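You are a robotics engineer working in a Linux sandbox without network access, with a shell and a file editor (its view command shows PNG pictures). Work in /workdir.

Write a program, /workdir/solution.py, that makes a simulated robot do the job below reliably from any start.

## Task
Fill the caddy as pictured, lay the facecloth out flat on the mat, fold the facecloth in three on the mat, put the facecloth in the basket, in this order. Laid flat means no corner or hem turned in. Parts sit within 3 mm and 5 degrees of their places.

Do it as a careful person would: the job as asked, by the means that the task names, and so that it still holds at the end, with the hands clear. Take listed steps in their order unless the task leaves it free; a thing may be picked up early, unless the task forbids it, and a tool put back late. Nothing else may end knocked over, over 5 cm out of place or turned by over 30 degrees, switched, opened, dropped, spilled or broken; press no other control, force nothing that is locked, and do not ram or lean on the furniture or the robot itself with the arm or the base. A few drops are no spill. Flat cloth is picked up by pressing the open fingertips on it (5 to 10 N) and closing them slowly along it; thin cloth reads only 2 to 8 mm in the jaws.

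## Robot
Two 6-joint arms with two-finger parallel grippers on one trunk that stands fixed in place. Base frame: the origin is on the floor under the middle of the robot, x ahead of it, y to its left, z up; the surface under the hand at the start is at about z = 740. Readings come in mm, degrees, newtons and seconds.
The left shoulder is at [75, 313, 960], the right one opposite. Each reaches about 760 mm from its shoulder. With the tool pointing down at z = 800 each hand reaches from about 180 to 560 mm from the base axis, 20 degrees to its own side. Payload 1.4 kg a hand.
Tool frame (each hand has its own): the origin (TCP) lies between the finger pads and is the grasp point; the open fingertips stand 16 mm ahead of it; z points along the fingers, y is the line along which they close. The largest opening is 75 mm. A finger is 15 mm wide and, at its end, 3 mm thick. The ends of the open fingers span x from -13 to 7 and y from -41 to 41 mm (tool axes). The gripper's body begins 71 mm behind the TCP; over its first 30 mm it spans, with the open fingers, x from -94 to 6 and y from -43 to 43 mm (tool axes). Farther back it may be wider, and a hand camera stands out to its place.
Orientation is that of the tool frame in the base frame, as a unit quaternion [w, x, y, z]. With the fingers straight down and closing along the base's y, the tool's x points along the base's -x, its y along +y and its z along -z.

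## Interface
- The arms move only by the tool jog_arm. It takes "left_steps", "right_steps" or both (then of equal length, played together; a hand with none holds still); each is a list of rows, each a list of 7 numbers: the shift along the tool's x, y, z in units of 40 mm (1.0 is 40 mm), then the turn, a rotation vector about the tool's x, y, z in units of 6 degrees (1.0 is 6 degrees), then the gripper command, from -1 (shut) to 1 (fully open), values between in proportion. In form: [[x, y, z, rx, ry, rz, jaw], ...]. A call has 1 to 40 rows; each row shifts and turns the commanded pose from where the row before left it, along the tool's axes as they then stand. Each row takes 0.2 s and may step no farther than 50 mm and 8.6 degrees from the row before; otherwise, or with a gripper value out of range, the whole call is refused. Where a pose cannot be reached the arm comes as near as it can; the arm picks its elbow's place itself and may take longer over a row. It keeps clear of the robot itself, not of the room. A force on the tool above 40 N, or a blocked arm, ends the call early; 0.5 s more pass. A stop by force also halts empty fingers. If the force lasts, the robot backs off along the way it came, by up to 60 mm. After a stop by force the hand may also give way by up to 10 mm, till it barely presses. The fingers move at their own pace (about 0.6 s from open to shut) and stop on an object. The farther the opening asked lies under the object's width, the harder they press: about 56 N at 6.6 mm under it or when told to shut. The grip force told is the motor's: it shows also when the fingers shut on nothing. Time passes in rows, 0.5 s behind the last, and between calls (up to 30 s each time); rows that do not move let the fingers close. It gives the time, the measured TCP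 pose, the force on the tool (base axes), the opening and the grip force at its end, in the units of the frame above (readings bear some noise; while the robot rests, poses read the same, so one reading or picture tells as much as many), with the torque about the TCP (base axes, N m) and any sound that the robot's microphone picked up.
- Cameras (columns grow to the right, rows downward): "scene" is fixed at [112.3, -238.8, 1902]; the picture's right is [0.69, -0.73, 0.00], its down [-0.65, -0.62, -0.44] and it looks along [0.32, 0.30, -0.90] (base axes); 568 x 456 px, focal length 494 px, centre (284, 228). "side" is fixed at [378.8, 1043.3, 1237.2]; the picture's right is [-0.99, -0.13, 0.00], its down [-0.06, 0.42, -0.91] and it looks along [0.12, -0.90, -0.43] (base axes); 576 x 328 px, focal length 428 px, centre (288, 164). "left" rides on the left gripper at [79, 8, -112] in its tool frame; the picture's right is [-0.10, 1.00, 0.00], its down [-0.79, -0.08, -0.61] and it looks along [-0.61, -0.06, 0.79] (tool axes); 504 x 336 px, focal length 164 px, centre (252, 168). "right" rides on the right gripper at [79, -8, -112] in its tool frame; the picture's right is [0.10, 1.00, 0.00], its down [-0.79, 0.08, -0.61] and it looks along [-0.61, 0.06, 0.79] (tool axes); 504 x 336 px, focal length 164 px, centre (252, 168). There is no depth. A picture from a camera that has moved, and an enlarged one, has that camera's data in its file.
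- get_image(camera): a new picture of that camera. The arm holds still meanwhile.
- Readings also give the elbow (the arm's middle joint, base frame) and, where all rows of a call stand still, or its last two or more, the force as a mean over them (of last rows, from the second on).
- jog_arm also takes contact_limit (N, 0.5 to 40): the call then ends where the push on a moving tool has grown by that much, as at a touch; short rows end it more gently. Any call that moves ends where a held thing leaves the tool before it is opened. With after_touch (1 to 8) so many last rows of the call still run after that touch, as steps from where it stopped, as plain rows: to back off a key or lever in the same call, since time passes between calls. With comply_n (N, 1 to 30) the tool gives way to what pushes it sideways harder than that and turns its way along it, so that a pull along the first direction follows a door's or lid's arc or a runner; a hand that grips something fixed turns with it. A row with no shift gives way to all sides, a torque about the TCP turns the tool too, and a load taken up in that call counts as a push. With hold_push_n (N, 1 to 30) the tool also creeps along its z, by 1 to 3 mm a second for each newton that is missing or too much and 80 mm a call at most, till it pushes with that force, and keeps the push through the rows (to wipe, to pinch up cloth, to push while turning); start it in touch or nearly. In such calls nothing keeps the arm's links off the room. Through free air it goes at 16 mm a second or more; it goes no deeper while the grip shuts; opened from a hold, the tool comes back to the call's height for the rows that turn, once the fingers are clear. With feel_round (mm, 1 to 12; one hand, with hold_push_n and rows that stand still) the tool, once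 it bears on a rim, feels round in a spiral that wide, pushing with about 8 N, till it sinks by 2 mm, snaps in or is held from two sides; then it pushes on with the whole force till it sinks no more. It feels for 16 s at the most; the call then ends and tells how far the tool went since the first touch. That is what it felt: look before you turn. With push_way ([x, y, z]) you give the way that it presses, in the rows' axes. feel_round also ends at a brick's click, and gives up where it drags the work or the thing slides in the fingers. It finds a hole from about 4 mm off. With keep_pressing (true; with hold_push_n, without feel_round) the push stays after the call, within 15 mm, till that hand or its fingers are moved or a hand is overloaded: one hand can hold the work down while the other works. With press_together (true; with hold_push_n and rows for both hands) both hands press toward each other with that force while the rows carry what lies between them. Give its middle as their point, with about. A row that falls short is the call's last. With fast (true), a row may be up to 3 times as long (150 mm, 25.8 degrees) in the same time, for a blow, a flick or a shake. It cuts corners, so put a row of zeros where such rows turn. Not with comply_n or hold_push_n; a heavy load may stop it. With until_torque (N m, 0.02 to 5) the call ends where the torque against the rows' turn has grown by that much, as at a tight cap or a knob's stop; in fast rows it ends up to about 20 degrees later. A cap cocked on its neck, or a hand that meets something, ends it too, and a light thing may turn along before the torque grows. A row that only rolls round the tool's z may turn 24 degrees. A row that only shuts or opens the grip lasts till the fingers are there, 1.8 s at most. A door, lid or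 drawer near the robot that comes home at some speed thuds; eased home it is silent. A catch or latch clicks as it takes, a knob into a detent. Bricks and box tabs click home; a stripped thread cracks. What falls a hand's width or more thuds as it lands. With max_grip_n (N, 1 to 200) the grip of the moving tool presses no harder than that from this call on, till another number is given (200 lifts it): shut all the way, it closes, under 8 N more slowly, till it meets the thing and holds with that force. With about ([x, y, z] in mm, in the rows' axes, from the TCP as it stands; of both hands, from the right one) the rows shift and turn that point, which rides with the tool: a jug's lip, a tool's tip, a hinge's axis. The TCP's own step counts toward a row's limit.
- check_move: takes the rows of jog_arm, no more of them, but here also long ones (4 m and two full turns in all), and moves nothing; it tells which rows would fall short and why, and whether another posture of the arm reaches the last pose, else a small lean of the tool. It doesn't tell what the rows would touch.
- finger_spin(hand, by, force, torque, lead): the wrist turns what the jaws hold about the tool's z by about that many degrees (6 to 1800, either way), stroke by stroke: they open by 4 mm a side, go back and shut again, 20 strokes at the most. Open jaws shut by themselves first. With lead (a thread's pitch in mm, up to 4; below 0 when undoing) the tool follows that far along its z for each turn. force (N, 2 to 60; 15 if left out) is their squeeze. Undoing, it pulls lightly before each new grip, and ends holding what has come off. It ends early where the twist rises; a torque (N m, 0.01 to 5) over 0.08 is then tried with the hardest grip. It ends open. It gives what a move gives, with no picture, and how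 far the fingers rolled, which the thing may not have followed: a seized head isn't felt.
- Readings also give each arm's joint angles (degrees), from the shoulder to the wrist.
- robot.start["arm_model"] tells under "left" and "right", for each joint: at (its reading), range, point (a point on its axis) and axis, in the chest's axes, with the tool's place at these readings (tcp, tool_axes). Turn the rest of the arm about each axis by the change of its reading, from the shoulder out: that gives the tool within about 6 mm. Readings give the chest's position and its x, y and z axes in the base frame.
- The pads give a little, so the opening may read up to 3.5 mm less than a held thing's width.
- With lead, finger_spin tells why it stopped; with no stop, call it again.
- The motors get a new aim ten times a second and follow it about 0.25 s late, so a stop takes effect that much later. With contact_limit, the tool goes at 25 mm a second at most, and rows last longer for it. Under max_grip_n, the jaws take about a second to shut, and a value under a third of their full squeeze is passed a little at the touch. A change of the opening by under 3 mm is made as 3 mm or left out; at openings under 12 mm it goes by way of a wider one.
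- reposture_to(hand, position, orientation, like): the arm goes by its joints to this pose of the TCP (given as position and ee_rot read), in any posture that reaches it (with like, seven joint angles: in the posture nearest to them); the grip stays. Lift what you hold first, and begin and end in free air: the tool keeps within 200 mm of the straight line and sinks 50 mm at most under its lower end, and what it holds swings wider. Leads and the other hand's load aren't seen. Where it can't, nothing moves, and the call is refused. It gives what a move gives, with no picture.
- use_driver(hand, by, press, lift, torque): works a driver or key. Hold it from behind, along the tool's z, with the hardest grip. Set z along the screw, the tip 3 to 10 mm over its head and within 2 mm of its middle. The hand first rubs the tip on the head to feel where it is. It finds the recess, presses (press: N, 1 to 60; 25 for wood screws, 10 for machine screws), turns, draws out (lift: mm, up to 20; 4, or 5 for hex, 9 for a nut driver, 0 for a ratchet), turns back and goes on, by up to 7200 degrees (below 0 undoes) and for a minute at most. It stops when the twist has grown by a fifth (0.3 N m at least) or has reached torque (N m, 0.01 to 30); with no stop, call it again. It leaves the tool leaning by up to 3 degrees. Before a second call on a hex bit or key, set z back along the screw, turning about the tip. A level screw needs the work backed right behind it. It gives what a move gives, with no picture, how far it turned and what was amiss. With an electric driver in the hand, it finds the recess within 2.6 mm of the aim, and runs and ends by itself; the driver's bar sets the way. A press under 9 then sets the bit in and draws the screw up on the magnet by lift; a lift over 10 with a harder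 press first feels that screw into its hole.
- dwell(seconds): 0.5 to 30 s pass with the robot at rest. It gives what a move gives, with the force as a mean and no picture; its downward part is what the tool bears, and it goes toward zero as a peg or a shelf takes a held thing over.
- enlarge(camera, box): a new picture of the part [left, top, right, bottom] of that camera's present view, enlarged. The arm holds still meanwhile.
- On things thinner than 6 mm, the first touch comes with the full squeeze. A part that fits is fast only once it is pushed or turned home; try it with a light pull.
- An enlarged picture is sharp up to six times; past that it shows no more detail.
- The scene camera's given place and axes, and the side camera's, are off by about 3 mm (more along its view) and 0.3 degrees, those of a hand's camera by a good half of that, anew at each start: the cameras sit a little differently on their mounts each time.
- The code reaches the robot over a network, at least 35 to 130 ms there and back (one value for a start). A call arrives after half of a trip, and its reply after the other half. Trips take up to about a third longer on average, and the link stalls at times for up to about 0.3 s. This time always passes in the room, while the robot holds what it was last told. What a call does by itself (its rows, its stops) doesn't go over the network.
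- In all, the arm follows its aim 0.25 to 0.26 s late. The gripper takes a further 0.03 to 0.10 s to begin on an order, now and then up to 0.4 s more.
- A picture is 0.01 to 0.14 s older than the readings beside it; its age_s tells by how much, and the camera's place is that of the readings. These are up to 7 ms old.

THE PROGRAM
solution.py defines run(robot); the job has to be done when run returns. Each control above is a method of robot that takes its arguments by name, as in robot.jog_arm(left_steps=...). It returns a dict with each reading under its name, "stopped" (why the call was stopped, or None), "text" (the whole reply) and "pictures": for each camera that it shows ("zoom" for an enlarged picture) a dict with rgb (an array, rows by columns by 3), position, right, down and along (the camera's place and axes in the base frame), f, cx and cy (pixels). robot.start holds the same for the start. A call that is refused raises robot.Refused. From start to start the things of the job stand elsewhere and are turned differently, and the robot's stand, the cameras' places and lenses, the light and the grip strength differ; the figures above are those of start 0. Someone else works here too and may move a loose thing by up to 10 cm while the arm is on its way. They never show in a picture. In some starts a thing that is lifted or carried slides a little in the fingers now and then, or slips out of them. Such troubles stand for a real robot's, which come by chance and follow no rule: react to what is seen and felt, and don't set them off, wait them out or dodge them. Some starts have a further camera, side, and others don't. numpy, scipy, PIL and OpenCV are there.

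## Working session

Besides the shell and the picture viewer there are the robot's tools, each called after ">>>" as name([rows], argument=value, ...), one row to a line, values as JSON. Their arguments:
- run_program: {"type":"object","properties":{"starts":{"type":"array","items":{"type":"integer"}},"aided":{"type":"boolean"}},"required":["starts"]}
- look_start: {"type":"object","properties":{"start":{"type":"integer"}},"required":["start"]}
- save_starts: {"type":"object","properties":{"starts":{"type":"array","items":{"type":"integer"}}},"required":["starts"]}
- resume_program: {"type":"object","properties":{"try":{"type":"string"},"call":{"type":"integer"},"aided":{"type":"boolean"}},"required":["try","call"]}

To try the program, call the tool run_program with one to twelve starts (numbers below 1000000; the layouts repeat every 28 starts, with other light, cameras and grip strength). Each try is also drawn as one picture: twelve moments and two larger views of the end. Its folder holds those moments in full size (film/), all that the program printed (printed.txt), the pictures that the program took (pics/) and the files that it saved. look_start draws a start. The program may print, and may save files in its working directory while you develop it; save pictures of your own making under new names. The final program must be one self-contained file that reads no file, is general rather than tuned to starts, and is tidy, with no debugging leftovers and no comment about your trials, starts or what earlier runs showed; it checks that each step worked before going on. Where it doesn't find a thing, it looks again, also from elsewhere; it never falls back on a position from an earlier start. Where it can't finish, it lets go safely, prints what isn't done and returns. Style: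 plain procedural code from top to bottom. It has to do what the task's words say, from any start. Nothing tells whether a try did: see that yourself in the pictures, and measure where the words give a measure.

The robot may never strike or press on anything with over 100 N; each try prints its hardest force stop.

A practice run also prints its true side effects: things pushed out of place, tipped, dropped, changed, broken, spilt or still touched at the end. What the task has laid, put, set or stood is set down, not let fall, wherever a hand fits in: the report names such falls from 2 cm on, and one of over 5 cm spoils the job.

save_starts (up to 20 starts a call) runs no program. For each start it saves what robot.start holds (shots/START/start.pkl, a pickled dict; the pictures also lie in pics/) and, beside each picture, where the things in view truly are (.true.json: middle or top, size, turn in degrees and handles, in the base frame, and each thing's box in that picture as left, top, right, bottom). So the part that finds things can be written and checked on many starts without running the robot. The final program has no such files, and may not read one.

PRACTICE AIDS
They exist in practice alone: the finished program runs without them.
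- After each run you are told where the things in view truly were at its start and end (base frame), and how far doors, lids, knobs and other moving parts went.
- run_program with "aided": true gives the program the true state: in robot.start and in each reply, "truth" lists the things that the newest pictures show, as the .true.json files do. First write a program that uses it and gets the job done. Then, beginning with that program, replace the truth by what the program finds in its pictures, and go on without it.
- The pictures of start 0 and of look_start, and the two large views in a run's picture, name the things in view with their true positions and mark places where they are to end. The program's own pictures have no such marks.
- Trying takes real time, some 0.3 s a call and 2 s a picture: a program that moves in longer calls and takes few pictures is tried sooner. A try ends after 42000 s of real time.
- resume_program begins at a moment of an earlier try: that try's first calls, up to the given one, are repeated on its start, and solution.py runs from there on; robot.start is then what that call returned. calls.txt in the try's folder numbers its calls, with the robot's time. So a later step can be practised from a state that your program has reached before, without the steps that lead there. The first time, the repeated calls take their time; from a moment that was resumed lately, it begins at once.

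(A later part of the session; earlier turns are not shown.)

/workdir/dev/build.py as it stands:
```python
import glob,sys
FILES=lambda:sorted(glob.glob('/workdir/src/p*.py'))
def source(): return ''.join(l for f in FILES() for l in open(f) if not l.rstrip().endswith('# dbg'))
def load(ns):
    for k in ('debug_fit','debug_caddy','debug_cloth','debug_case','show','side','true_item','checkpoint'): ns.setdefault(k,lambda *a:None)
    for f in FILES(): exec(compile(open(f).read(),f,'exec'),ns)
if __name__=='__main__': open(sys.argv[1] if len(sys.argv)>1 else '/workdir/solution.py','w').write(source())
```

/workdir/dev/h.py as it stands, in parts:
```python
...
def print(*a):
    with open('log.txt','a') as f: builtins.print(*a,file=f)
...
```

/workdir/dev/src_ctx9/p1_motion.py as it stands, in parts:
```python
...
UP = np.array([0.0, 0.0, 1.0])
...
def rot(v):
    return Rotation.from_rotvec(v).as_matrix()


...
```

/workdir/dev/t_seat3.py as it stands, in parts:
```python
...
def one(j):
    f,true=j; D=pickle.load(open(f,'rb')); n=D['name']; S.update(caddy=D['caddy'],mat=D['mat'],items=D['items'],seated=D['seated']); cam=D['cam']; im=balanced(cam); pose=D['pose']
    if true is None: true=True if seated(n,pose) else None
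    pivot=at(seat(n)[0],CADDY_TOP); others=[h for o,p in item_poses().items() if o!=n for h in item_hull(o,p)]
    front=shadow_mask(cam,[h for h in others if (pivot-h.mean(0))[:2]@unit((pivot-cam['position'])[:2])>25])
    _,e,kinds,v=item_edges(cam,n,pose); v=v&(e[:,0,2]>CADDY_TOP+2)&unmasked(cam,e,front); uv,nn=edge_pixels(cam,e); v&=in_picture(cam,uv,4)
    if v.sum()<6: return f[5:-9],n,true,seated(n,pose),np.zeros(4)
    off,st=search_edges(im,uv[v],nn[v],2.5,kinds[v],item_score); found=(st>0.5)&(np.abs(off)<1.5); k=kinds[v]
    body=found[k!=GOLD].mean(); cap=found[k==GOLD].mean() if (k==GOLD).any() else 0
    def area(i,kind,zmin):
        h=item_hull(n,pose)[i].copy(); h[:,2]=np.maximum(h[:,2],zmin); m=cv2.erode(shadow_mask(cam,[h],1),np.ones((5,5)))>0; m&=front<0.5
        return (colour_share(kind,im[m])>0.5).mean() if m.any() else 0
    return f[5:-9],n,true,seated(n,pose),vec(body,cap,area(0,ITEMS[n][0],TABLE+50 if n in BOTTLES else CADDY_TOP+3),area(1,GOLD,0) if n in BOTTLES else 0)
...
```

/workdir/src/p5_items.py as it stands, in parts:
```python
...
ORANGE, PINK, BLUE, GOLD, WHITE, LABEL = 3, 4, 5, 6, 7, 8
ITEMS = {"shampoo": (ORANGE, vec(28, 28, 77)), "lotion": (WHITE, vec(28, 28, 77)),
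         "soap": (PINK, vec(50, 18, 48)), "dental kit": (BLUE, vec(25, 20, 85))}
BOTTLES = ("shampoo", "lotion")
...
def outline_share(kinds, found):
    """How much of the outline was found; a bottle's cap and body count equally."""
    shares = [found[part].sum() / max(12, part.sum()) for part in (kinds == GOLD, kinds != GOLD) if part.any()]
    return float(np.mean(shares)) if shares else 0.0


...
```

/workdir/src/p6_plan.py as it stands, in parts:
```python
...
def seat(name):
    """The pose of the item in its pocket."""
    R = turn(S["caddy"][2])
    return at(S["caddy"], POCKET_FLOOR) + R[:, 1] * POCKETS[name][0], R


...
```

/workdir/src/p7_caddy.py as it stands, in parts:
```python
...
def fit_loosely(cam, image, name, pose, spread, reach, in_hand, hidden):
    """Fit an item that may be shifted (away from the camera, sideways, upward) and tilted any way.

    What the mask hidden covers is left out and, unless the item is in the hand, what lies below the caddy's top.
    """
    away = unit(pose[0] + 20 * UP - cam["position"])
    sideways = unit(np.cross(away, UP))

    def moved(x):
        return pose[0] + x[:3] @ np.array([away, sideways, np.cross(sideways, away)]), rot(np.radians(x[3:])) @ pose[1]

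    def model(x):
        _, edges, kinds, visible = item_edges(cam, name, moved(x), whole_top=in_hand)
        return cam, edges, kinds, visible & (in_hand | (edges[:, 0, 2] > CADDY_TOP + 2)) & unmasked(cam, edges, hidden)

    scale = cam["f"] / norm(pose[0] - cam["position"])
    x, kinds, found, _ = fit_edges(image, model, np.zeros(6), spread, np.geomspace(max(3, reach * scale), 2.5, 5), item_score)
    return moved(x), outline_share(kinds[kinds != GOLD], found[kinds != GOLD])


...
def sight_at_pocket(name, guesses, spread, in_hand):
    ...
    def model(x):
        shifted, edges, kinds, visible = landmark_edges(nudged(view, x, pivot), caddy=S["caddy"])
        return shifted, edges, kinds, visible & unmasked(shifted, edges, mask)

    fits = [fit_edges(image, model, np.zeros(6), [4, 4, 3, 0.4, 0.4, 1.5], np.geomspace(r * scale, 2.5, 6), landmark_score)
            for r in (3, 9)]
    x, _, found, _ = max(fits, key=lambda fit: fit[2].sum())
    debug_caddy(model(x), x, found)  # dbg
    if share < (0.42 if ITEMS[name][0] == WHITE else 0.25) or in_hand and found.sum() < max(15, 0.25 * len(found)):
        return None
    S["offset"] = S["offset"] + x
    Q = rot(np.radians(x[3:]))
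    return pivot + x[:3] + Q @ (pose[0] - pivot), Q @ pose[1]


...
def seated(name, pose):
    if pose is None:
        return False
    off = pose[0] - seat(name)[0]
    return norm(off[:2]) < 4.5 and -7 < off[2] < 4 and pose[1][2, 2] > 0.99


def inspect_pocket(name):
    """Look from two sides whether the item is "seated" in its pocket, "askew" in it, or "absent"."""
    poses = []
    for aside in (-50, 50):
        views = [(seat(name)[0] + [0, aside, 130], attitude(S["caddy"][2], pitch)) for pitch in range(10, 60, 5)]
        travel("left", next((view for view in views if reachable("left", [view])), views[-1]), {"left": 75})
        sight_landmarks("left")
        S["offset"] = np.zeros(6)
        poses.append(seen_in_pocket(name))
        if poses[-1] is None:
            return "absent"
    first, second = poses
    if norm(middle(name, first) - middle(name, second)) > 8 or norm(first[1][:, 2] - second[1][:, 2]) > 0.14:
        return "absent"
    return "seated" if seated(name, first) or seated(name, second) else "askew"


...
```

```bash
cd /workdir; python3 - <<'EOF'
def sub(f,a,b):
    s=open(f).read(); assert s.count(a)==1,(f,a,s.count(a)); open(f,'w').write(s.replace(a,b))
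p7='src/p7_caddy.py'
sub(p7,'''    return moved(x), outline_share(kinds[kinds != GOLD], found[kinds != GOLD])
''','''    counted = (kinds != GOLD) | (not in_hand)
    return moved(x), outline_share(kinds[counted], found[counted])
''')
sub(p7,'''    if share < (0.42 if ITEMS[name][0] == WHITE else 0.25) or in_hand and found.sum() < max(15, 0.25 * len(found)):
''','''    enough = 0.62 if not in_hand else 0.42 if ITEMS[name][0] == WHITE else 0.25
    if share < enough or in_hand and found.sum() < max(15, 0.25 * len(found)):
''')
sub(p7,'seated(name, first) or seated(name, second)','seated(name, first) and seated(name, second)')
s=open('dev/t_seat3.py').read()
a=s.index("    _,e,kinds,v=item_edges")
s=s[:a]+'''    foot,R=seat(n); guesses=[(foot,R)]+[(foot+12*UP-w*7*R[:,0],R@rot([0,w*0.44,0])) for w in (-1,1) if n not in BOTTLES]
    fits=[(*fit_loosely(cam,im,n,g,np.array([1.5,1.5,2,2,2,2])*s,4*s,False,front),d) for g in guesses for s,d in ((1,0),(2,0.05),(4,0.12))]
    p,sh,_=max(fits,key=lambda f:f[1]-f[2])
    return f[5:-9],n,true,seated(n,p),round(sh,2),p[0]-foot
with Pool(8) as P: R=P.map(one,jobs)
for n in ITEMS:
    r=sorted(x[4] for x in R if x[1]==n and x[2]); builtins.print(n,len(r),r[:6],[(x[0],x[5]) for x in R if x[1]==n and x[2] and not x[3]])
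    for x in R:
        if x[1]==n and x[2] is False and x[4]>0.5: builtins.print('   FALSE',x[0],*x[3:])
'''
open('dev/t_seat4.py','w').write(s)
EOF
OMP_NUM_THREADS=1 python3 dev/t_seat4.py
```

```text
shampoo 76 [0.7, 0.7, 0.72, 0.72, 0.72, 0.73] []
lotion 76 [0.71, 0.73, 0.73, 0.74, 0.75, 0.76] []
soap 83 [0.9, 0.9, 0.91, 0.92, 0.92, 0.92] []
   FALSE 022_start120/s03 False 0.94 [-7.5  -0.15 11.3 ]
   FALSE 023_start157/s34 False 0.87 [ 6.62 -0.06 11.68]
   FALSE 023_start157/s37 False 0.83 [ 7.22 -0.33 12.45]
   FALSE 036_start315/s114 False 0.89 [ 7.72 10.51 15.92]
   FALSE 036_start315/s119 False 0.95 [ 8.09 11.8  15.89]
   FALSE 036_start315/s124 False 0.91 [ 9.99 11.37 15.8 ]
   FALSE 036_start315/s129 False 0.88 [ 9.46  9.03 16.92]
   FALSE 036_start315/s134 False 0.93 [11.11  8.95 17.13]
   FALSE 037_start312/s64 False 0.55 [-13.99  -8.45  15.07]
dental kit 84 [0.87, 0.88, 0.88, 0.91, 0.92, 0.92] []
   FALSE 036_start317/s118 False 0.53 [ 9.43 -1.12 13.86]
   FALSE 036_start318/s110 False 0.63 [-1.06 -4.81  0.83]
   FALSE 036_start319/s50 False 0.57 [3.77 7.13 5.01]
   FALSE 037_start315/s153 True 0.68 [ 1.9  -0.56  0.57]
   FALSE 037_start321/s73 True 0.64 [ 0.75 -0.75  0.66]
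```

```bash
cd /workdir; sed -i 's/    enough = 0.62 if not in_hand else 0.42 if ITEMS\[name\]\[0\] == WHITE else 0.25/    enough = (0.42 if ITEMS[name][0] == WHITE else 0.25) if in_hand else (0.6 if name in BOTTLES else 0.75)/' src/p7_caddy.py; grep -n "enough = " src/p7_caddy.py; python3 dev/build.py; cp solution.py dev/final_v4.py; python3 dev/lint.py; cat src/p8*.py
```

```text
110:    enough = (0.42 if ITEMS[name][0] == WHITE else 0.25) if in_hand else (0.6 if name in BOTTLES else 0.75)
unused globals ['run']
2096 lines; longest 129


# ---------------------------------------------------------------- seeing the cloth and the basket

CLOTH = 290.0               # side of the facecloth
CLOTH_TOP = MAT_TOP + 3
BASKET_SIZE, BASKET_TOP = (150.0, 340.0), TABLE + 32


def warmth(c):
    """About 0.55 for the cloth, 0.4 for wicker and 0 or less for the table and the mat."""
    return (c[..., 0] - c[..., 2]) / (c[..., 0] + 0.15)


def goldenness(c):
    """About 0.38 for the cloth and 0.22 for wicker."""
    return (c[..., 1] - c[..., 2]) / (c[..., 0] + 0.1)


def find_basket():
    place = S["mat"][:2] + [90, -400]
    grid = level_grid(place - [290, 400], place + [260, 300], (TABLE + BASKET_TOP) / 2, 2.0)
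    for cam in views_of(place, [block(place, 200, 300, BASKET_TOP)]):
        colours = cv2.GaussianBlur(from_above(cam, balanced(cam), grid), (0, 0), 1.5)
        wicker = ramp(warmth(colours), 0.12, 0.28) * (1 - 0.55 * ramp(goldenness(colours), 0.28, 0.34))
        score, pose = best_matches(wicker, grid, lambda x, y: slab(x, y, BASKET_SIZE, 25), 215, np.arange(-48, 49, 4.0))[0]
        score, pose = best_matches(wicker, grid, lambda x, y: slab(x, y, BASKET_SIZE, 25), 215, pose[2] + np.arange(-3, 4.0))[0]
        print("basket", round(score, 2), pose)  # dbg
        if score > 0.45:
            S["basket"] = pose
            return True
    return False


def cloth_mask(cam, grid):
    """The largest patch of the cloth's colour on this grid; the basket and the caddy are told apart from it."""
    def hidden_by(place, size, top):
        body = block(place, size[0] / 2 + 5, size[1] / 2 + 5, top, place[2])
        return sample(shadow_mask(cam, [body], 1), project(cam, grid)) > 0.5

    colours = from_above(cam, cv2.GaussianBlur(balanced(cam), (0, 0), 0.7), grid)
    golden = cv2.GaussianBlur(goldenness(colours), (0, 0), 1.5) > 0.315
    solid = ndimage.binary_closing(ndimage.binary_opening(golden, iterations=3), iterations=5)
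    mask = (warmth(colours) > 0.27) & ~hidden_by(S["caddy"], CADDY_SIZE, CADDY_TOP + 60)
    mask &= solid | ~hidden_by(S["basket"], BASKET_SIZE, BASKET_TOP)
    labels, count = ndimage.label(ndimage.binary_opening(mask, iterations=1))
    core = ndimage.sum(golden, labels, np.arange(count + 1))
    return ndimage.binary_fill_holes(labels == core[1:].argmax() + 1) if count else mask & False


def outline_of(mask, grid):
    """Points a millimetre apart round the patch, anticlockwise as seen from above."""
    cells = max(cv2.findContours(mask.astype(np.uint8), cv2.RETR_EXTERNAL, cv2.CHAIN_APPROX_NONE)[0], key=len)[:, 0]
    points = ndimage.gaussian_filter1d(grid[cells[:, 1], cells[:, 0], :2], 1.5, axis=0, mode="wrap")
    if cv2.contourArea(points.astype(np.float32), oriented=True) < 0:
        points = points[::-1]
    points = np.r_[points, points[:1]]
    lengths = np.r_[0, np.cumsum(np.linalg.norm(np.diff(points, axis=0), axis=1))]
    return np.stack([np.interp(np.arange(lengths[-1]), lengths, points[:, k]) for k in (0, 1)], 1)


def cross(a, b):
    return a[..., 0] * b[..., 1] - a[..., 1] * b[..., 0]


def leftward(v):
    return vec(-v[1], v[0])


def corners_of(outline, span=30):
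    """The outline's corners in order.

    Blunt is how far a corner falls short of where its two edges meet; its flaw runs from 0,
    for a square corner with straight edges, to 1.3 for a fold or a bunched tip.
    """
    after, before = np.roll(outline, -span, 0) - outline, np.roll(outline, span, 0) - outline
    angle = np.degrees(np.arctan2(cross(after, before), (after * before).sum(1))) % 360
    corners = []
    for i in np.flatnonzero((angle == ndimage.minimum_filter1d(angle, 2 * span + 1, mode="wrap")) & (angle < 132)):
        around = np.roll(outline, -i, 0) - outline[i]
        a, b = unit(around[45] - around[14]), unit(around[-45] - around[-14])
        blunt = norm(around[14] + a * cross(around[-14] - around[14], b) / max(cross(a, b), 0.2))
        inward = heading(unit(around[70]) + unit(around[-70]))
        stray = np.abs([cross(around[:80], direction(inward - 45)), cross(around[-80:], direction(inward + 45))]).max()
        corners.append({"index": i, "point": outline[i], "inward": unit(a + b), "blunt": blunt,
                        "angle": float(np.degrees(np.arctan2(cross(a, b), a @ b)) % 360),
                        "flaw": float(np.clip((stray - 4) / 12 + blunt / 25, 0, 1.3))})
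    return corners


def describe_cloth(cam, low, high):
    grid = level_grid(low, high, CLOTH_TOP, 1.0)
    mask = cloth_mask(cam, grid)
    if mask.sum() < 6000:
        return None
    outline = outline_of(mask, grid)
    return {"outline": outline, "corners": corners_of(outline), "area": float(mask.sum()), "centre": grid[mask].mean(0)[:2]}


def look_at_cloth():
    """The cloth's outline, corners, area and centre as the scene camera sees them with the hands out of the way."""
    for cam in views_of(S["mat"][:2] - [50, 200]):
        cloth = describe_cloth(cam, S["mat"][:2] - [280, 750], S["mat"][:2] + [260, 400])
        if cloth is not None:
            low, high = cloth["outline"].min(0) - 30, cloth["outline"].max(0) + 30
            cam = scene_view(block((low + high) / 2, *(high - low) / 2, CLOTH_TOP))
            cloth = describe_cloth(cam, low, high) or cloth
            debug_cloth(cam, cloth)  # dbg
            return cloth
    return None


def edge_between(cloth, first, second):
    count = (second["index"] - first["index"]) % len(cloth["outline"])
    return np.roll(cloth["outline"], -first["index"], 0)[:count + 1]


def bulge(edge):
    """The farthest that an edge strays from the straight line between its ends."""
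    return float(np.abs(cross(edge - edge[0], unit(edge[-1] - edge[0]))).max())


def four_corners(cloth):
    """Near left, near right, far right and far left corner if the outline has just these four, else None."""
    corners = cloth["corners"]
    if len(corners) != 4:
        return None
    first = int(np.argmax([corner["point"] @ vec(-1, 1) for corner in corners]))
    return corners[first:] + corners[:first]


def lies_flat(cloth):
    """Whether the cloth shows its whole area and four full edges and corners, and lies square on the mat."""
    corners = four_corners(cloth)
    if corners is None:
        return False
    edges = [edge_between(cloth, a, b) for a, b in zip(corners, corners[1:] + corners[:1])]
    print("flat?", round(cloth["area"] / CLOTH ** 2, 3), [(round(norm(e[-1] - e[0])), round(bulge(e))) for e in edges], [(round(c["angle"]), round(c["blunt"])) for c in corners], round(beyond(cloth["outline"], S["mat"], MAT_SIZE).max()), round(heading(edges[0][0] - edges[0][-1]) - 90))  # dbg
    return (cloth["area"] > 0.95 * CLOTH ** 2
            and all(norm(edge[-1] - edge[0]) > CLOTH - 22 and bulge(edge) < 14 for edge in edges)
            and all(abs(corner["angle"] - 90) < 15 and corner["blunt"] < 7 for corner in corners)
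            and beyond(cloth["outline"], S["mat"], MAT_SIZE).max() < 3)


def strip_of(cloth):
    """Middle, direction (to the left), length and width of the least rectangle round the cloth."""
    centre, (a, b), angle = cv2.minAreaRect(cloth["outline"].astype(np.float32))
    along = direction(angle if a > b else angle + 90)
    return vec(*centre), along * np.sign(along[1]), max(a, b), min(a, b)


def is_folded(cloth, slack=0.0):
    """Whether the cloth forms an even strip of its full length and a third of its width."""
    _, _, length, width = strip_of(cloth)
    print("strip?", round(length), round(width), round(cloth["area"] / length / width, 2), round(cloth["area"] / CLOTH ** 2, 3))  # dbg
    return (abs(length - CLOTH) < 22 + slack and -14 - slack < width - CLOTH / 3 < 24 + slack
            and cloth["area"] > (0.84 - slack / 200) * length * width)


def is_in_basket(cloth):
    """Whether all of the cloth shows inside the basket's rim."""
    pixels = project(S["scene"], [at(p, CLOTH_TOP) for p in cloth["outline"]])
    at_rim = on_level(S["scene"], pixels, BASKET_TOP)
    print("over rim", round(beyond(at_rim, S["basket"], BASKET_SIZE).max(), 1))  # dbg
    return beyond(at_rim, S["basket"], BASKET_SIZE).max() < 2
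```

```bash
cd /workdir; cat src/p9*.py; cat dev/top2.py | head -30
```

```text
# ---------------------------------------------------------------- handling cloth

PINCH = 40.0                            # opening of the fingers before a pinch
GATHER = PINCH / 2 - 3                  # how far each finger travels in a pinch
SIDE_INSET, HEM_INSET = 26, 17          # where a corner is pinched
CLOTH_GRIP = 40.0


def fingertip_pose(p, yaw, pitch):
    """The tool pose whose lowest fingertip edges are at p."""
    R = attitude(yaw, pitch)
    return p - R @ vec(np.clip(pitch - 3, -13, 7), 0, 16), R


def reach_for(hand, p, yaw, least=0, most=80, lifts=(0,), room=3.0):
    """The steepest pose that puts the fingertips at p, heading as near to yaw as may be, or None.

    Near the table the hand may lean less far, or its camera would touch.
    """
    swivel = wrap(yaw - heading(from_shoulder(hand, p)))
    for pitch in range(least, int(min(most, 43 + 0.4 * (p[2] - MAT_TOP))) + 1, 3):
        for keep in (1.0, 0.75) if pitch < 24 else (1.0, 0.75, 0.5, 0.25, 0.0):
            pose = fingertip_pose(p, yaw - (1 - keep) * swivel, pitch)
            if reachable(hand, [raised(pose, lift) for lift in lifts], room):
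                return pose
    return None


def hand_body(hand, pose):
    return hand_points(PINCH) * [1, SIDE[hand], 1] @ pose[1].T + pose[0]


def hands_apart(poses):
    """The least gap between the two hands and forearms at these poses."""
    bodies = []
    for hand, (P, R) in poses.items():
        joints = forward(hand, solve(hand, P, R)[0])[3]
        links = np.r_[np.linspace(joints[2], joints[3], 6), np.linspace(joints[3], P - 110 * R[:, 2], 4)]
        body = hand_body(hand, (P, R))
        bodies.append((np.r_[body, links], np.r_[np.zeros(len(body)), np.full(len(links), 45)]))
    (a, ra), (b, rb) = bodies
    return float((np.linalg.norm(a[:, None] - b, axis=-1) - ra[:, None] - rb).min())


def clear_of_things(hand, pose):
    points = hand_body(hand, pose)
    to_rim = np.maximum(np.abs(beyond(points, S["basket"], BASKET_SIZE) + 2), points[:, 2] - BASKET_TOP)
    return gap_to_things(points) > 12 and to_rim.min() > 7


def pinch_choices(hand, p, yaw, least):
    """Poses for a pinch at p, each with a cost for its lean and for its twist from the heading yaw."""
    swivel = wrap(yaw - heading(from_shoulder(hand, p)))
    for twist in (0, 10, 20, 35, 50, 70):
        for pitch in range(least, 44, 3):
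            pose = fingertip_pose(at(p, CLOTH_TOP - 1), yaw - np.sign(swivel) * twist, pitch)
            if reachable(hand, [pose, raised(pose, 50)], 3) and clear_of_things(hand, pose):
                yield twist + 0.8 * pitch, pose
                break


def pinch_poses(wishes, least=0):
    """Poses for a pinch at (place, yaw) with each hand, clear of each other and of everything else, or None."""
    choices = product(*(islice(pinch_choices(hand, p, yaw, int(least)), 3) for hand, (p, yaw) in wishes.items()))
    for choice in sorted(choices, key=lambda choice: sum(cost for cost, _ in choice)):
        poses = {hand: pose for hand, (_, pose) in zip(wishes, choice)}
        if len(poses) == 1 or hands_apart(poses) > 40:
            return poses
    return None


def shift_hands(shifts, rows, jaws=None, **options):
    """Shift the aims of the hands evenly over so many rows, while the fingers ease to their new opening."""
    tracks = {}
    for hand, shift in shifts.items():
        P, R = forward(hand, S["aim"][hand])[:2]
        tracks[hand] = [inverse(hand, P + share * shift, R, S["aim"][hand])[0] for share in np.arange(1, rows + 1) / rows]
    return send(tracks, jaws, ease=True, **options)


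def toward_each_other(hands, distance):
    """For two hands, shifts along their closing lines by which they approach each other."""
    if len(hands) == 1:
        return {hand: np.zeros(3) for hand in hands}
    poses = {hand: tool_pose(hand) for hand in hands}
    across = poses["left"][0] - poses["right"][0]
    return {hand: -SIDE[hand] * distance * at(R[:, 1], 0) * np.sign(R[:, 1] @ across) for hand, (_, R) in poses.items()}


def holds_cloth(hands):
    return all(opening(hand) > 1.2 for hand in hands)


def bear_down(hands, push):
    """Let the fingertips sink till they press with this force, and keep them pressing."""
    for hand in hands:
        press(hand, push, 9)
        P, R = forward(hand, S["aim"][hand])[:2]
        S["aim"][hand] = inverse(hand, at(P, reading(hand)[0][2] - 8), R, S["aim"][hand])[0]


def lift_off(hands):
    shift_hands({hand: UP * 30 for hand in hands}, 2)
    for hand in hands:
        renew_aim(hand, S["aim"][hand])


def pinch(poses, width=PINCH, shifts=None, push=6.5):
    """Press the open fingertips on the cloth, close them slowly and lift a little. Returns whether all hold cloth."""
    rise(poses, 880)
    ways = {hand: [reach_for(hand, at(pose[0], 880), yaw_of(pose), room=1) or raised(pose, 50), raised(pose, 50)]
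            for hand, pose in poses.items()}
    if (move(ways, {hand: width for hand in poses}, straight=False)
            or move({hand: [raised(pose, 14)] for hand, pose in poses.items()}, speed=120)):
        return False
    settle({hand: raised(pose, 8) for hand, pose in poses.items()}, 3, 1)
    bear_down(poses, push)
    shut = {hand: 0 for hand in poses}
    shift_hands(shifts or toward_each_other(poses, 0.8 * GATHER), int(width / 5), shut, max_grip_n=CLOTH_GRIP)
    grip(shut)
    for hand in poses: show(hand, "shut")  # dbg
    lift_off(poses)
    print("pinched", [opening(hand) for hand in poses])  # dbg
    return holds_cloth(poses)


def poses_along(way):
    """Tool poses that take the fingertips through a list of {hand: (point, yaw)}, or None."""
    paths = {hand: [reach_for(hand, *wishes[hand], room=1.5) for wishes in way] for hand in way[0]}
    return None if any(pose is None for path in paths.values() for pose in path) else paths


def lead_cloth(way, speed=200, still=0):
    """Take the fingertips along this way. Returns whether they got there with the cloth."""
    paths = poses_along(way)
    if paths is None:
        print("UNREACHABLE", way)  # dbg
        return False
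    stopped = move(paths, speed=speed, still=still)
    if stopped or not holds_cloth(paths): print("LOST CLOTH", stopped, [opening(h) for h in paths])  # dbg
    return not stopped and holds_cloth(paths)


def release(hands, width=PINCH):
    shift_hands(toward_each_other(hands, -GATHER - 4), 6, {hand: width for hand in hands})
    rise(hands, 850, speed=150)


def stroke_out(push):
    """Let go with both hands while they press and move apart, which smooths out what the fingers had gathered."""
    bear_down(HANDS, push)
    shift_hands(toward_each_other(HANDS, -36), 8, {hand: 60 for hand in HANDS})
    for hand in HANDS: show(hand, "stroked")  # dbg
    lift_off(HANDS)
    rise(HANDS, 850, speed=150)


def lower_and_release(hands):
    """Set down whatever the hands still hold, straight below or nearby, and let go."""
    held = [hand for hand in hands if S["jaw"][hand] == 0 and holds_cloth([hand])]
    rise([hand for hand in hands if hand not in held], 880)
    spots = {}
    for hand in held:
        pose = tool_pose(hand)
        spot = at(pose[0], CLOTH_TOP + 12)
        spot[0] = np.clip(spot[0], S["mat"][0] - 130, S["mat"][0] + 90)
        while reach_for(hand, spot, yaw_of(pose)) is None and norm(from_shoulder(hand, spot)) > 400:
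            spot[:2] -= 15 * unit(from_shoulder(hand, spot))
        spot[2] += 35 * (abs(beyond(spot, S["basket"], BASKET_SIZE)) < 30)
        spots[hand] = spot, yaw_of(pose)
    if spots:
        lead_cloth([spots], 150)
    for hand in hands:
        release([hand])


def hem_wishes(edge, inset):
    """Where and how the hands pinch a hem, so far from its ends. It runs from left to right, as the outline does."""
    wishes = {}
    for hand, line in zip(HANDS, (edge, edge[::-1])):
        inward = SIDE[hand] * leftward(unit(line[inset + 25] - line[inset - 15]))
        wishes[hand] = line[inset] + HEM_INSET * inward, heading(inward)
    return wishes


# ---------------------------------------------------------------- laying the cloth flat

SLANT = 28.0                # a cloth laid this far askew offers one of its sides to the hands
TRIES = 40                  # moves allowed for getting the cloth flat


def hems_of(cloth, slant, stalls):
    """Stretches of the outline that may be hems within reach, the most promising first.

    Each comes with the heading in which it faces and the flaws of its ends. Of a cloth that was laid
    at a slant, the side that it offers is preferred to the hem just held, the more so after each stall.
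    """
    corners, hems, wanted = cloth["corners"], [], slant - 90 * np.sign(slant)
    ends = [(corner, corners[(i + step) % len(corners)]) for i, corner in enumerate(corners) for step in (1, 2)]
    for corner in corners:
        onward, back = ({"index": corner["index"] + length, "flaw": 1.5} for length in (250, -250))
        ends += [(corner, onward), (back, corner)]
    for pair in ends:
        edge, flaws = edge_between(cloth, *pair), [end["flaw"] for end in pair]
        facing, chord = heading(leftward(edge[-1] - edge[0])), norm(edge[-1] - edge[0])
        fault = (max(0, CLOTH - 15 - len(edge)) / 45 + max(0, len(edge) - CLOTH - 15) / 15 + (len(edge) - chord) / 40
                 + abs(facing - wanted) / 120 + 2 * min(flaws) + max(flaws) + 0.7 * stalls * (facing * slant > 0))
        if chord > 170 + 0.9 * abs(facing) and (abs(facing) < 82 or abs(facing - wanted) < 26) and fault < 8:
            hems.append((fault, edge, facing, flaws))
    for h in sorted(hems, key=lambda hem: hem[0])[:3]: print("hem", h[1][0], len(h[1]), round(h[2]), np.round(h[3], 2).tolist(), round(h[0], 2))  # dbg
    return [hem[1:] for hem in sorted(hems, key=lambda hem: hem[0])]


def hems_in_reach(hems, inset):
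    """Those of the hems that both hands can pinch, each with the places and the poses for it."""
    for edge, facing, flaws in hems:
        wishes = hem_wishes(edge, inset)
        poses = pinch_poses(wishes)
        if poses is not None:
            yield {"edge": edge, "facing": facing, "flaws": flaws, "wishes": wishes, "poses": poses}


def above_pinch(hem):
    return {hand: (at(hem["wishes"][hand][0], 810), yaw_of(hem["poses"][hand])) for hand in HANDS}


def lay_out(hem, half, slant):
    """Lift the cloth by a hem till it hangs free, then lay it on the mat from the far side toward the robot.

    The hands are held 2 * half apart, and the cloth comes to lie turned by slant.
    """
    centre = S["mat"][:2] + [abs(slant) / 5 - 10, -0.6 * slant]
    twist = {hand: float(np.clip(wrap(yaw_of(hem["poses"][hand]) - hem["wishes"][hand][1]), -35, 35)) for hand in HANDS}

    def pair(ahead, z, turned, twisted=0.0):
        way = direction(turned * slant)
        return {hand: (at(centre + ahead * way + SIDE[hand] * half * leftward(way), z), turned * slant + twisted * twist[hand])
                for hand in HANDS}

    far, near = min(190, 728 - centre[0]), HEM_INSET - CLOTH / 2
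    for turned in (0.6, 0.3, 0.0):
        lift = [above_pinch(hem), pair(-40, 900, 0), pair(50, 1030, 0), pair(far, 1030, turned)]
        lay = [pair(far - 25, 995, turned), pair(far - 110, 915, 0.4 + 0.6 * turned), pair(far - 200, 830, 1, 0.5),
               pair(far - 270, 775, 1, 1), pair(near, 762, 1, 1), pair(near, MAT_TOP + 4, 1, 1)]
        if not slant or poses_along(lift[-1:] + lay[:2]):
            break
    print("ACTION spread", round(half), slant, turned, np.round(hem["flaws"], 2).tolist(), [(round(yaw_of(p)), round(pitch_of(p)), round(twist[h])) for h, p in hem["poses"].items()])  # dbg
    for h in HANDS: print("WISH", hem["wishes"][h][0])  # dbg
    if pinch(hem["poses"]) and lead_cloth(lift, still=2) and lead_cloth(lay, 170):
        stroke_out(5)
        return True
    lower_and_release(HANDS)
    return False


def turn_over(cloth, hem, half):
    """Lift the cloth by an edge and lay it away from the robot, so that the end which hung free comes to lie in reach."""
    def pair(ahead, height):
        return {hand: (at(S["mat"][:2] + [ahead, SIDE[hand] * half], MAT_TOP + height), 0.0) for hand in HANDS}

    hanging = min(310, ((cloth["outline"] - hem["edge"][0]) @ direction(hem["facing"])).max() - 5)
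    far = min(hanging - 140, 645 - S["mat"][0], 95)
    lift = [above_pinch(hem), pair(-120, 160), pair(-180, min(330, hanging + 70))]
    lay = [pair(-170, hanging), pair(far - 25, 45), pair(far, 14)]
    print("ACTION turn", round(half), round(hanging), round(far), np.round(hem["flaws"], 2).tolist())  # dbg
    for h in HANDS: print("WISH", hem["wishes"][h][0])  # dbg
    if pinch(hem["poses"]) and lead_cloth(lift, still=2) and lead_cloth(lay, 170):
        release(HANDS)
        return True
    lower_and_release(HANDS)
    return False


def corner_grips(cloth, inset):
    """Ways to take the cloth by a corner, the best first: the hand, its pose, the place, and the side to draw it to.

    Beside the mat the corner that points to the mat is best; on the mat, the one with the least flaw.
    """
    toward = 1 if cloth["centre"][1] < S["mat"][1] + 60 else -1
    on_mat = beyond(cloth["centre"], S["mat"], MAT_SIZE) < 0
    corners = sorted(cloth["corners"], key=lambda c: c["angle"] + (200 * c["flaw"] if on_mat else -toward * c["point"][1]))
    places = [(corner["point"] + inset * corner["inward"], heading(-corner["inward"])) for corner in corners]
    for p, yaw in places + [(cloth["centre"], 0.0)]:
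        way = (1 if yaw >= 0 else -1) if on_mat else toward
        for hand in HANDS[::-way]:
            straight = heading(from_shoulder(hand, p))
            swivel = wrap(yaw - straight)
            swivel = np.clip(swivel, -100, 100) if abs(swivel) < 135 else wrap(swivel + 180)
            poses = pinch_poses({hand: (p, straight + swivel)})
            if poses is not None:
                yield hand, poses[hand], p, way


def drag(hand, pose, p, way):
    """Pinch the cloth at p and draw it across the mat to one side, so that other corners come to light."""
    x, y = S["mat"][:2]
    goal = vec(x - 15, y + way * 110)
    while reach_for(hand, at(goal, 790), 60 * way, most=30) is None and way * (goal[1] - y) > -100:
        goal[1] -= way * 10
    stages = [(at(p, 795), yaw_of(pose))]
    if way * (goal[1] - p[1]) < 180:
        stages += [(at(goal, 920), 30 * way), (vec(x - 30, y - way * 150, 1060), 30 * way)]
    stages += [(at(goal - [0, 20 * way], 790), 60 * way), (at(goal, CLOTH_TOP + 3), 60 * way)]
    print("ACTION drag", hand, p, goal, len(stages), round(yaw_of(pose)), round(pitch_of(pose)))  # dbg
    if pinch({hand: pose}) and lead_cloth([{hand: stage} for stage in stages], 150):
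        release([hand])
        return True
    lower_and_release([hand])
    return False


def lay_flat():
    """Work the cloth until it is seen to lie flat on the mat. Returns it as seen, or None.

    A hem with two good corners is laid straight. One with a single good corner is laid askew, and
    the cloth is then taken by the side next to that corner, since that side falls open. Where no good
    corner is at hand, the cloth is turned over, or now and then drawn out by a corner.
    """
    slant, best, stalls, favour, failures, setbacks = 0.0, 0.0, 0, 0.2, 0, 1
    for attempt in range(TRIES + 1):
        cloth = look_at_cloth()
        if cloth is None or lies_flat(cloth):
            return cloth
        if attempt == TRIES:
            return None
        share, inset, afresh = cloth["area"] / CLOTH ** 2, SIDE_INSET + (0, -4, 3)[attempt % 3], best == 0
        best, stalls = max(best, share), 0 if share > best + 0.03 else stalls + 1
        hems = hems_of(cloth, slant, stalls) if beyond(cloth["centre"], S["mat"], MAT_SIZE) < 0 else []
        passed_over = (0, 0, 1, 2)[failures % 4]
        hem = next(islice(hems_in_reach(hems, inset), passed_over, None), None)
        stuck = hem is None or stalls >= (3 if share < 0.8 else 5) or (share < 0.8 and min(hem["flaws"]) > 0.25 and not afresh)
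        if hem is None or (stuck and setbacks % 4 == 0):
            choices = list(islice(corner_grips(cloth, inset + 11), 2 * passed_over + 1))
            worked = bool(choices) and drag(*choices[-1])
        else:
            flaws, length = hem["flaws"], len(hem["edge"])
            whole = max(flaws) < 0.45 and length > CLOTH - 22
            half = (CLOTH - 2 if whole else min(CLOTH - 2, length + 12)) / 2 - inset - GATHER + 2
            repeated = stalls > (1 if share > 0.97 else 0) and slant == 0 and abs(hem["facing"]) < 30
            turning = 0.0 if (whole or share > 0.92) and not repeated else SLANT * np.sign(flaws[1] - flaws[0] + favour)
            worked = turn_over(cloth, hem, half) if stuck else lay_out(hem, half, turning)
            if worked:
                slant, favour = turning, -favour if turning else favour
        failures = 0 if worked else failures + 1
        if stuck and worked:
            slant, best, setbacks = 0.0, 0.0, 1 if hem is None else setbacks + 1


# ---------------------------------------------------------------- folding, and into the basket

# The way of the pinched hem in a fold: how far short of the far hem, and how high above the cloth.
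FOLD_WAY = [(255, 22), (130, 140), (35, 70), (71, 30), (83, 10)]


def fold_in_three(cloth):
    """Carry the near hem out toward the far one and back, so that the cloth lies in three layers on its far third.

    Returns the cloth as then seen, or None unless it is an even strip on the mat.
    """
    near_left, near_right, far_right, far_left = four_corners(cloth)
    wishes = hem_wishes(edge_between(cloth, near_left, near_right), SIDE_INSET)
    across = unit(leftward(far_right["point"] - far_left["point"]))
    far_middle = (far_left["point"] + far_right["point"]) / 2
    half = norm(wishes["left"][0] - wishes["right"][0]) / 2 - GATHER + 7
    way = [{hand: (at(far_middle - short * across + SIDE[hand] * half * leftward(across), CLOTH_TOP + height), heading(across))
            for hand in HANDS} for short, height in FOLD_WAY]
    ends = [reach_for(hand, *way[-1][hand], room=1.5) for hand in HANDS]
    poses = pinch_poses(wishes, min(24, max(24 if pose is None else pitch_of(pose) for pose in ends)))
    if poses is None:
        return None
    print("ACTION fold", [round(pitch_of(p)) for p in poses.values()], [p and round(pitch_of(p)) for p in ends])  # dbg
    if pinch(poses) and lead_cloth(way[:2], 130) and lead_cloth(way[2:], 110):
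        stroke_out(3.5)
    else:
        lower_and_release(HANDS)
    cloth = look_at_cloth()
    side("folded", at(far_middle - 50 * across, 760), 170)  # dbg
    on_mat = cloth is not None and beyond(cloth["outline"], S["mat"], MAT_SIZE).max() < 8
    return cloth if on_mat and is_folded(cloth) else None


def draw_into_basket(cloth):
    """Grip all three layers at the strip's right end and draw it lengthwise over the rim into the basket."""
    centre, along, length, _ = strip_of(cloth)
    spine = cloth["outline"][np.abs(cross(along, cloth["outline"] - centre)) < 12]
    end = centre + along * ((spine - centre) @ along).min()
    width, held, yaw = 55.0, end + 46 * along, heading(along) - 90
    pose = reach_for("right", at(end + (width / 2 - 6) * along, CLOTH_TOP + 2), yaw, lifts=(0, 50))
    if pose is None:
        return
    # The inner finger rests on the cloth and stays put, while the outer one, rolled lower, sweeps the layers to it.
    R = rot(np.radians(7) * at(-leftward(along), 0)) @ pose[1]
    pose = pose[0] + (pose[1] - R) @ TIP, R
    basket, axis = S["basket"][:2], direction(S["basket"][2] + 90)
    stop = basket - axis * (min(length, CLOTH + 5) / 2 - 36)
    last = next((z for z in range(754, 800, 4) if reach_for("right", at(stop, z), S["basket"][2], room=1.5)), 800)
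    ahead = [at(basket + axis * 160, 815), at(basket, 815), at(stop + 20 * axis, max(785, last + 10))]
    way = [(at(held - 25 * along, 800), yaw)] + [(p, S["basket"][2]) for p in ahead if (held - p[:2]) @ axis > 35]
    way.append((at(stop, last), S["basket"][2]))
    print("ACTION basket", end, stop, last, round(pitch_of(pose)))  # dbg
    if pinch({"right": pose}, width, {"right": at(along, 0) * 0.45 * width}, 9) and lead_cloth([{"right": p} for p in way], 120):
        release(["right"], 45)
    else:
        lower_and_release(["right"])


def put_in_basket(cloth):
    """Returns whether the cloth is seen to lie in the basket, still folded."""
    find_basket()
    for _ in range(4):
        draw_into_basket(cloth)
        find_basket()
        cloth = look_at_cloth()
        if cloth is None or not is_folded(cloth, 25):
            return False
        if is_in_basket(cloth):
            return True
    return False
# rows of cloth looks with true corners and the places pinched: top2.py RUN start:first-last ... 
import sys,os,re; sys.path.insert(0,'/workdir/dev')
from lib import *
import cv2
run=sys.argv[1]; res=2.2; half=220; ims=[];lab=[]; cols=8
for a in sys.argv[2:]:
    s,r=a.split(':'); f,l=map(int,r.split('-')); d=f'/workdir/runs/{run}_start{s}'; m=truth(int(s)%28)['mat_top']['top']
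    log=open(d+'/log.txt').read().split('LOOK ')[1:]
    for blk in log:
        n=int(blk.split()[0])
        if not f<=n<=l: continue
        c=pickle.load(open(f'{d}/s{n:02d}_cloth.pkl','rb')); im=np.ascontiguousarray(ortho(c,m[0]-half,m[0]+half,m[1]-half,m[1]+half,746,res))
        px=lambda p:(int((m[1]+half-p[1])/res),int((m[0]+half-p[0])/res))
        t=re.search(r'\(\[\[.*?\]\]',blk)
        if t:
            for p in eval(t[0][1:]): cv2.circle(im,px(p),3,(255,0,0),-1)
        act=re.search(r'ACTION (\w+) (.*)',blk); tag=''
        if act:
            tag=act[1][0].upper()
            if act[1]=='drag':
                p=[float(x) for x in re.search(r'\[(.*?)\]',act[2])[1].split()]; cv2.circle(im,px(p),5,(0,0,255),2)
            for p in re.findall(r'WISH \[(.*?)\]',blk): cv2.circle(im,px([float(x) for x in p.split()]),5,(0,0,255),2)
        ims.append(im); lab.append(f'{s} {n} {tag}')
sheet(ims,cols,'/workdir/v/a.png',lab)
```

```bash
cd /workdir && cmp solution.py dev/final_v4.py && wc -l solution.py && python3 dev/lint.py; ls runs | tail -5
```

```text
2096 solution.py
unused globals ['run']
2096 lines; longest 129
037_start321
037_start322
037_start323
037_start324
037_start325
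```

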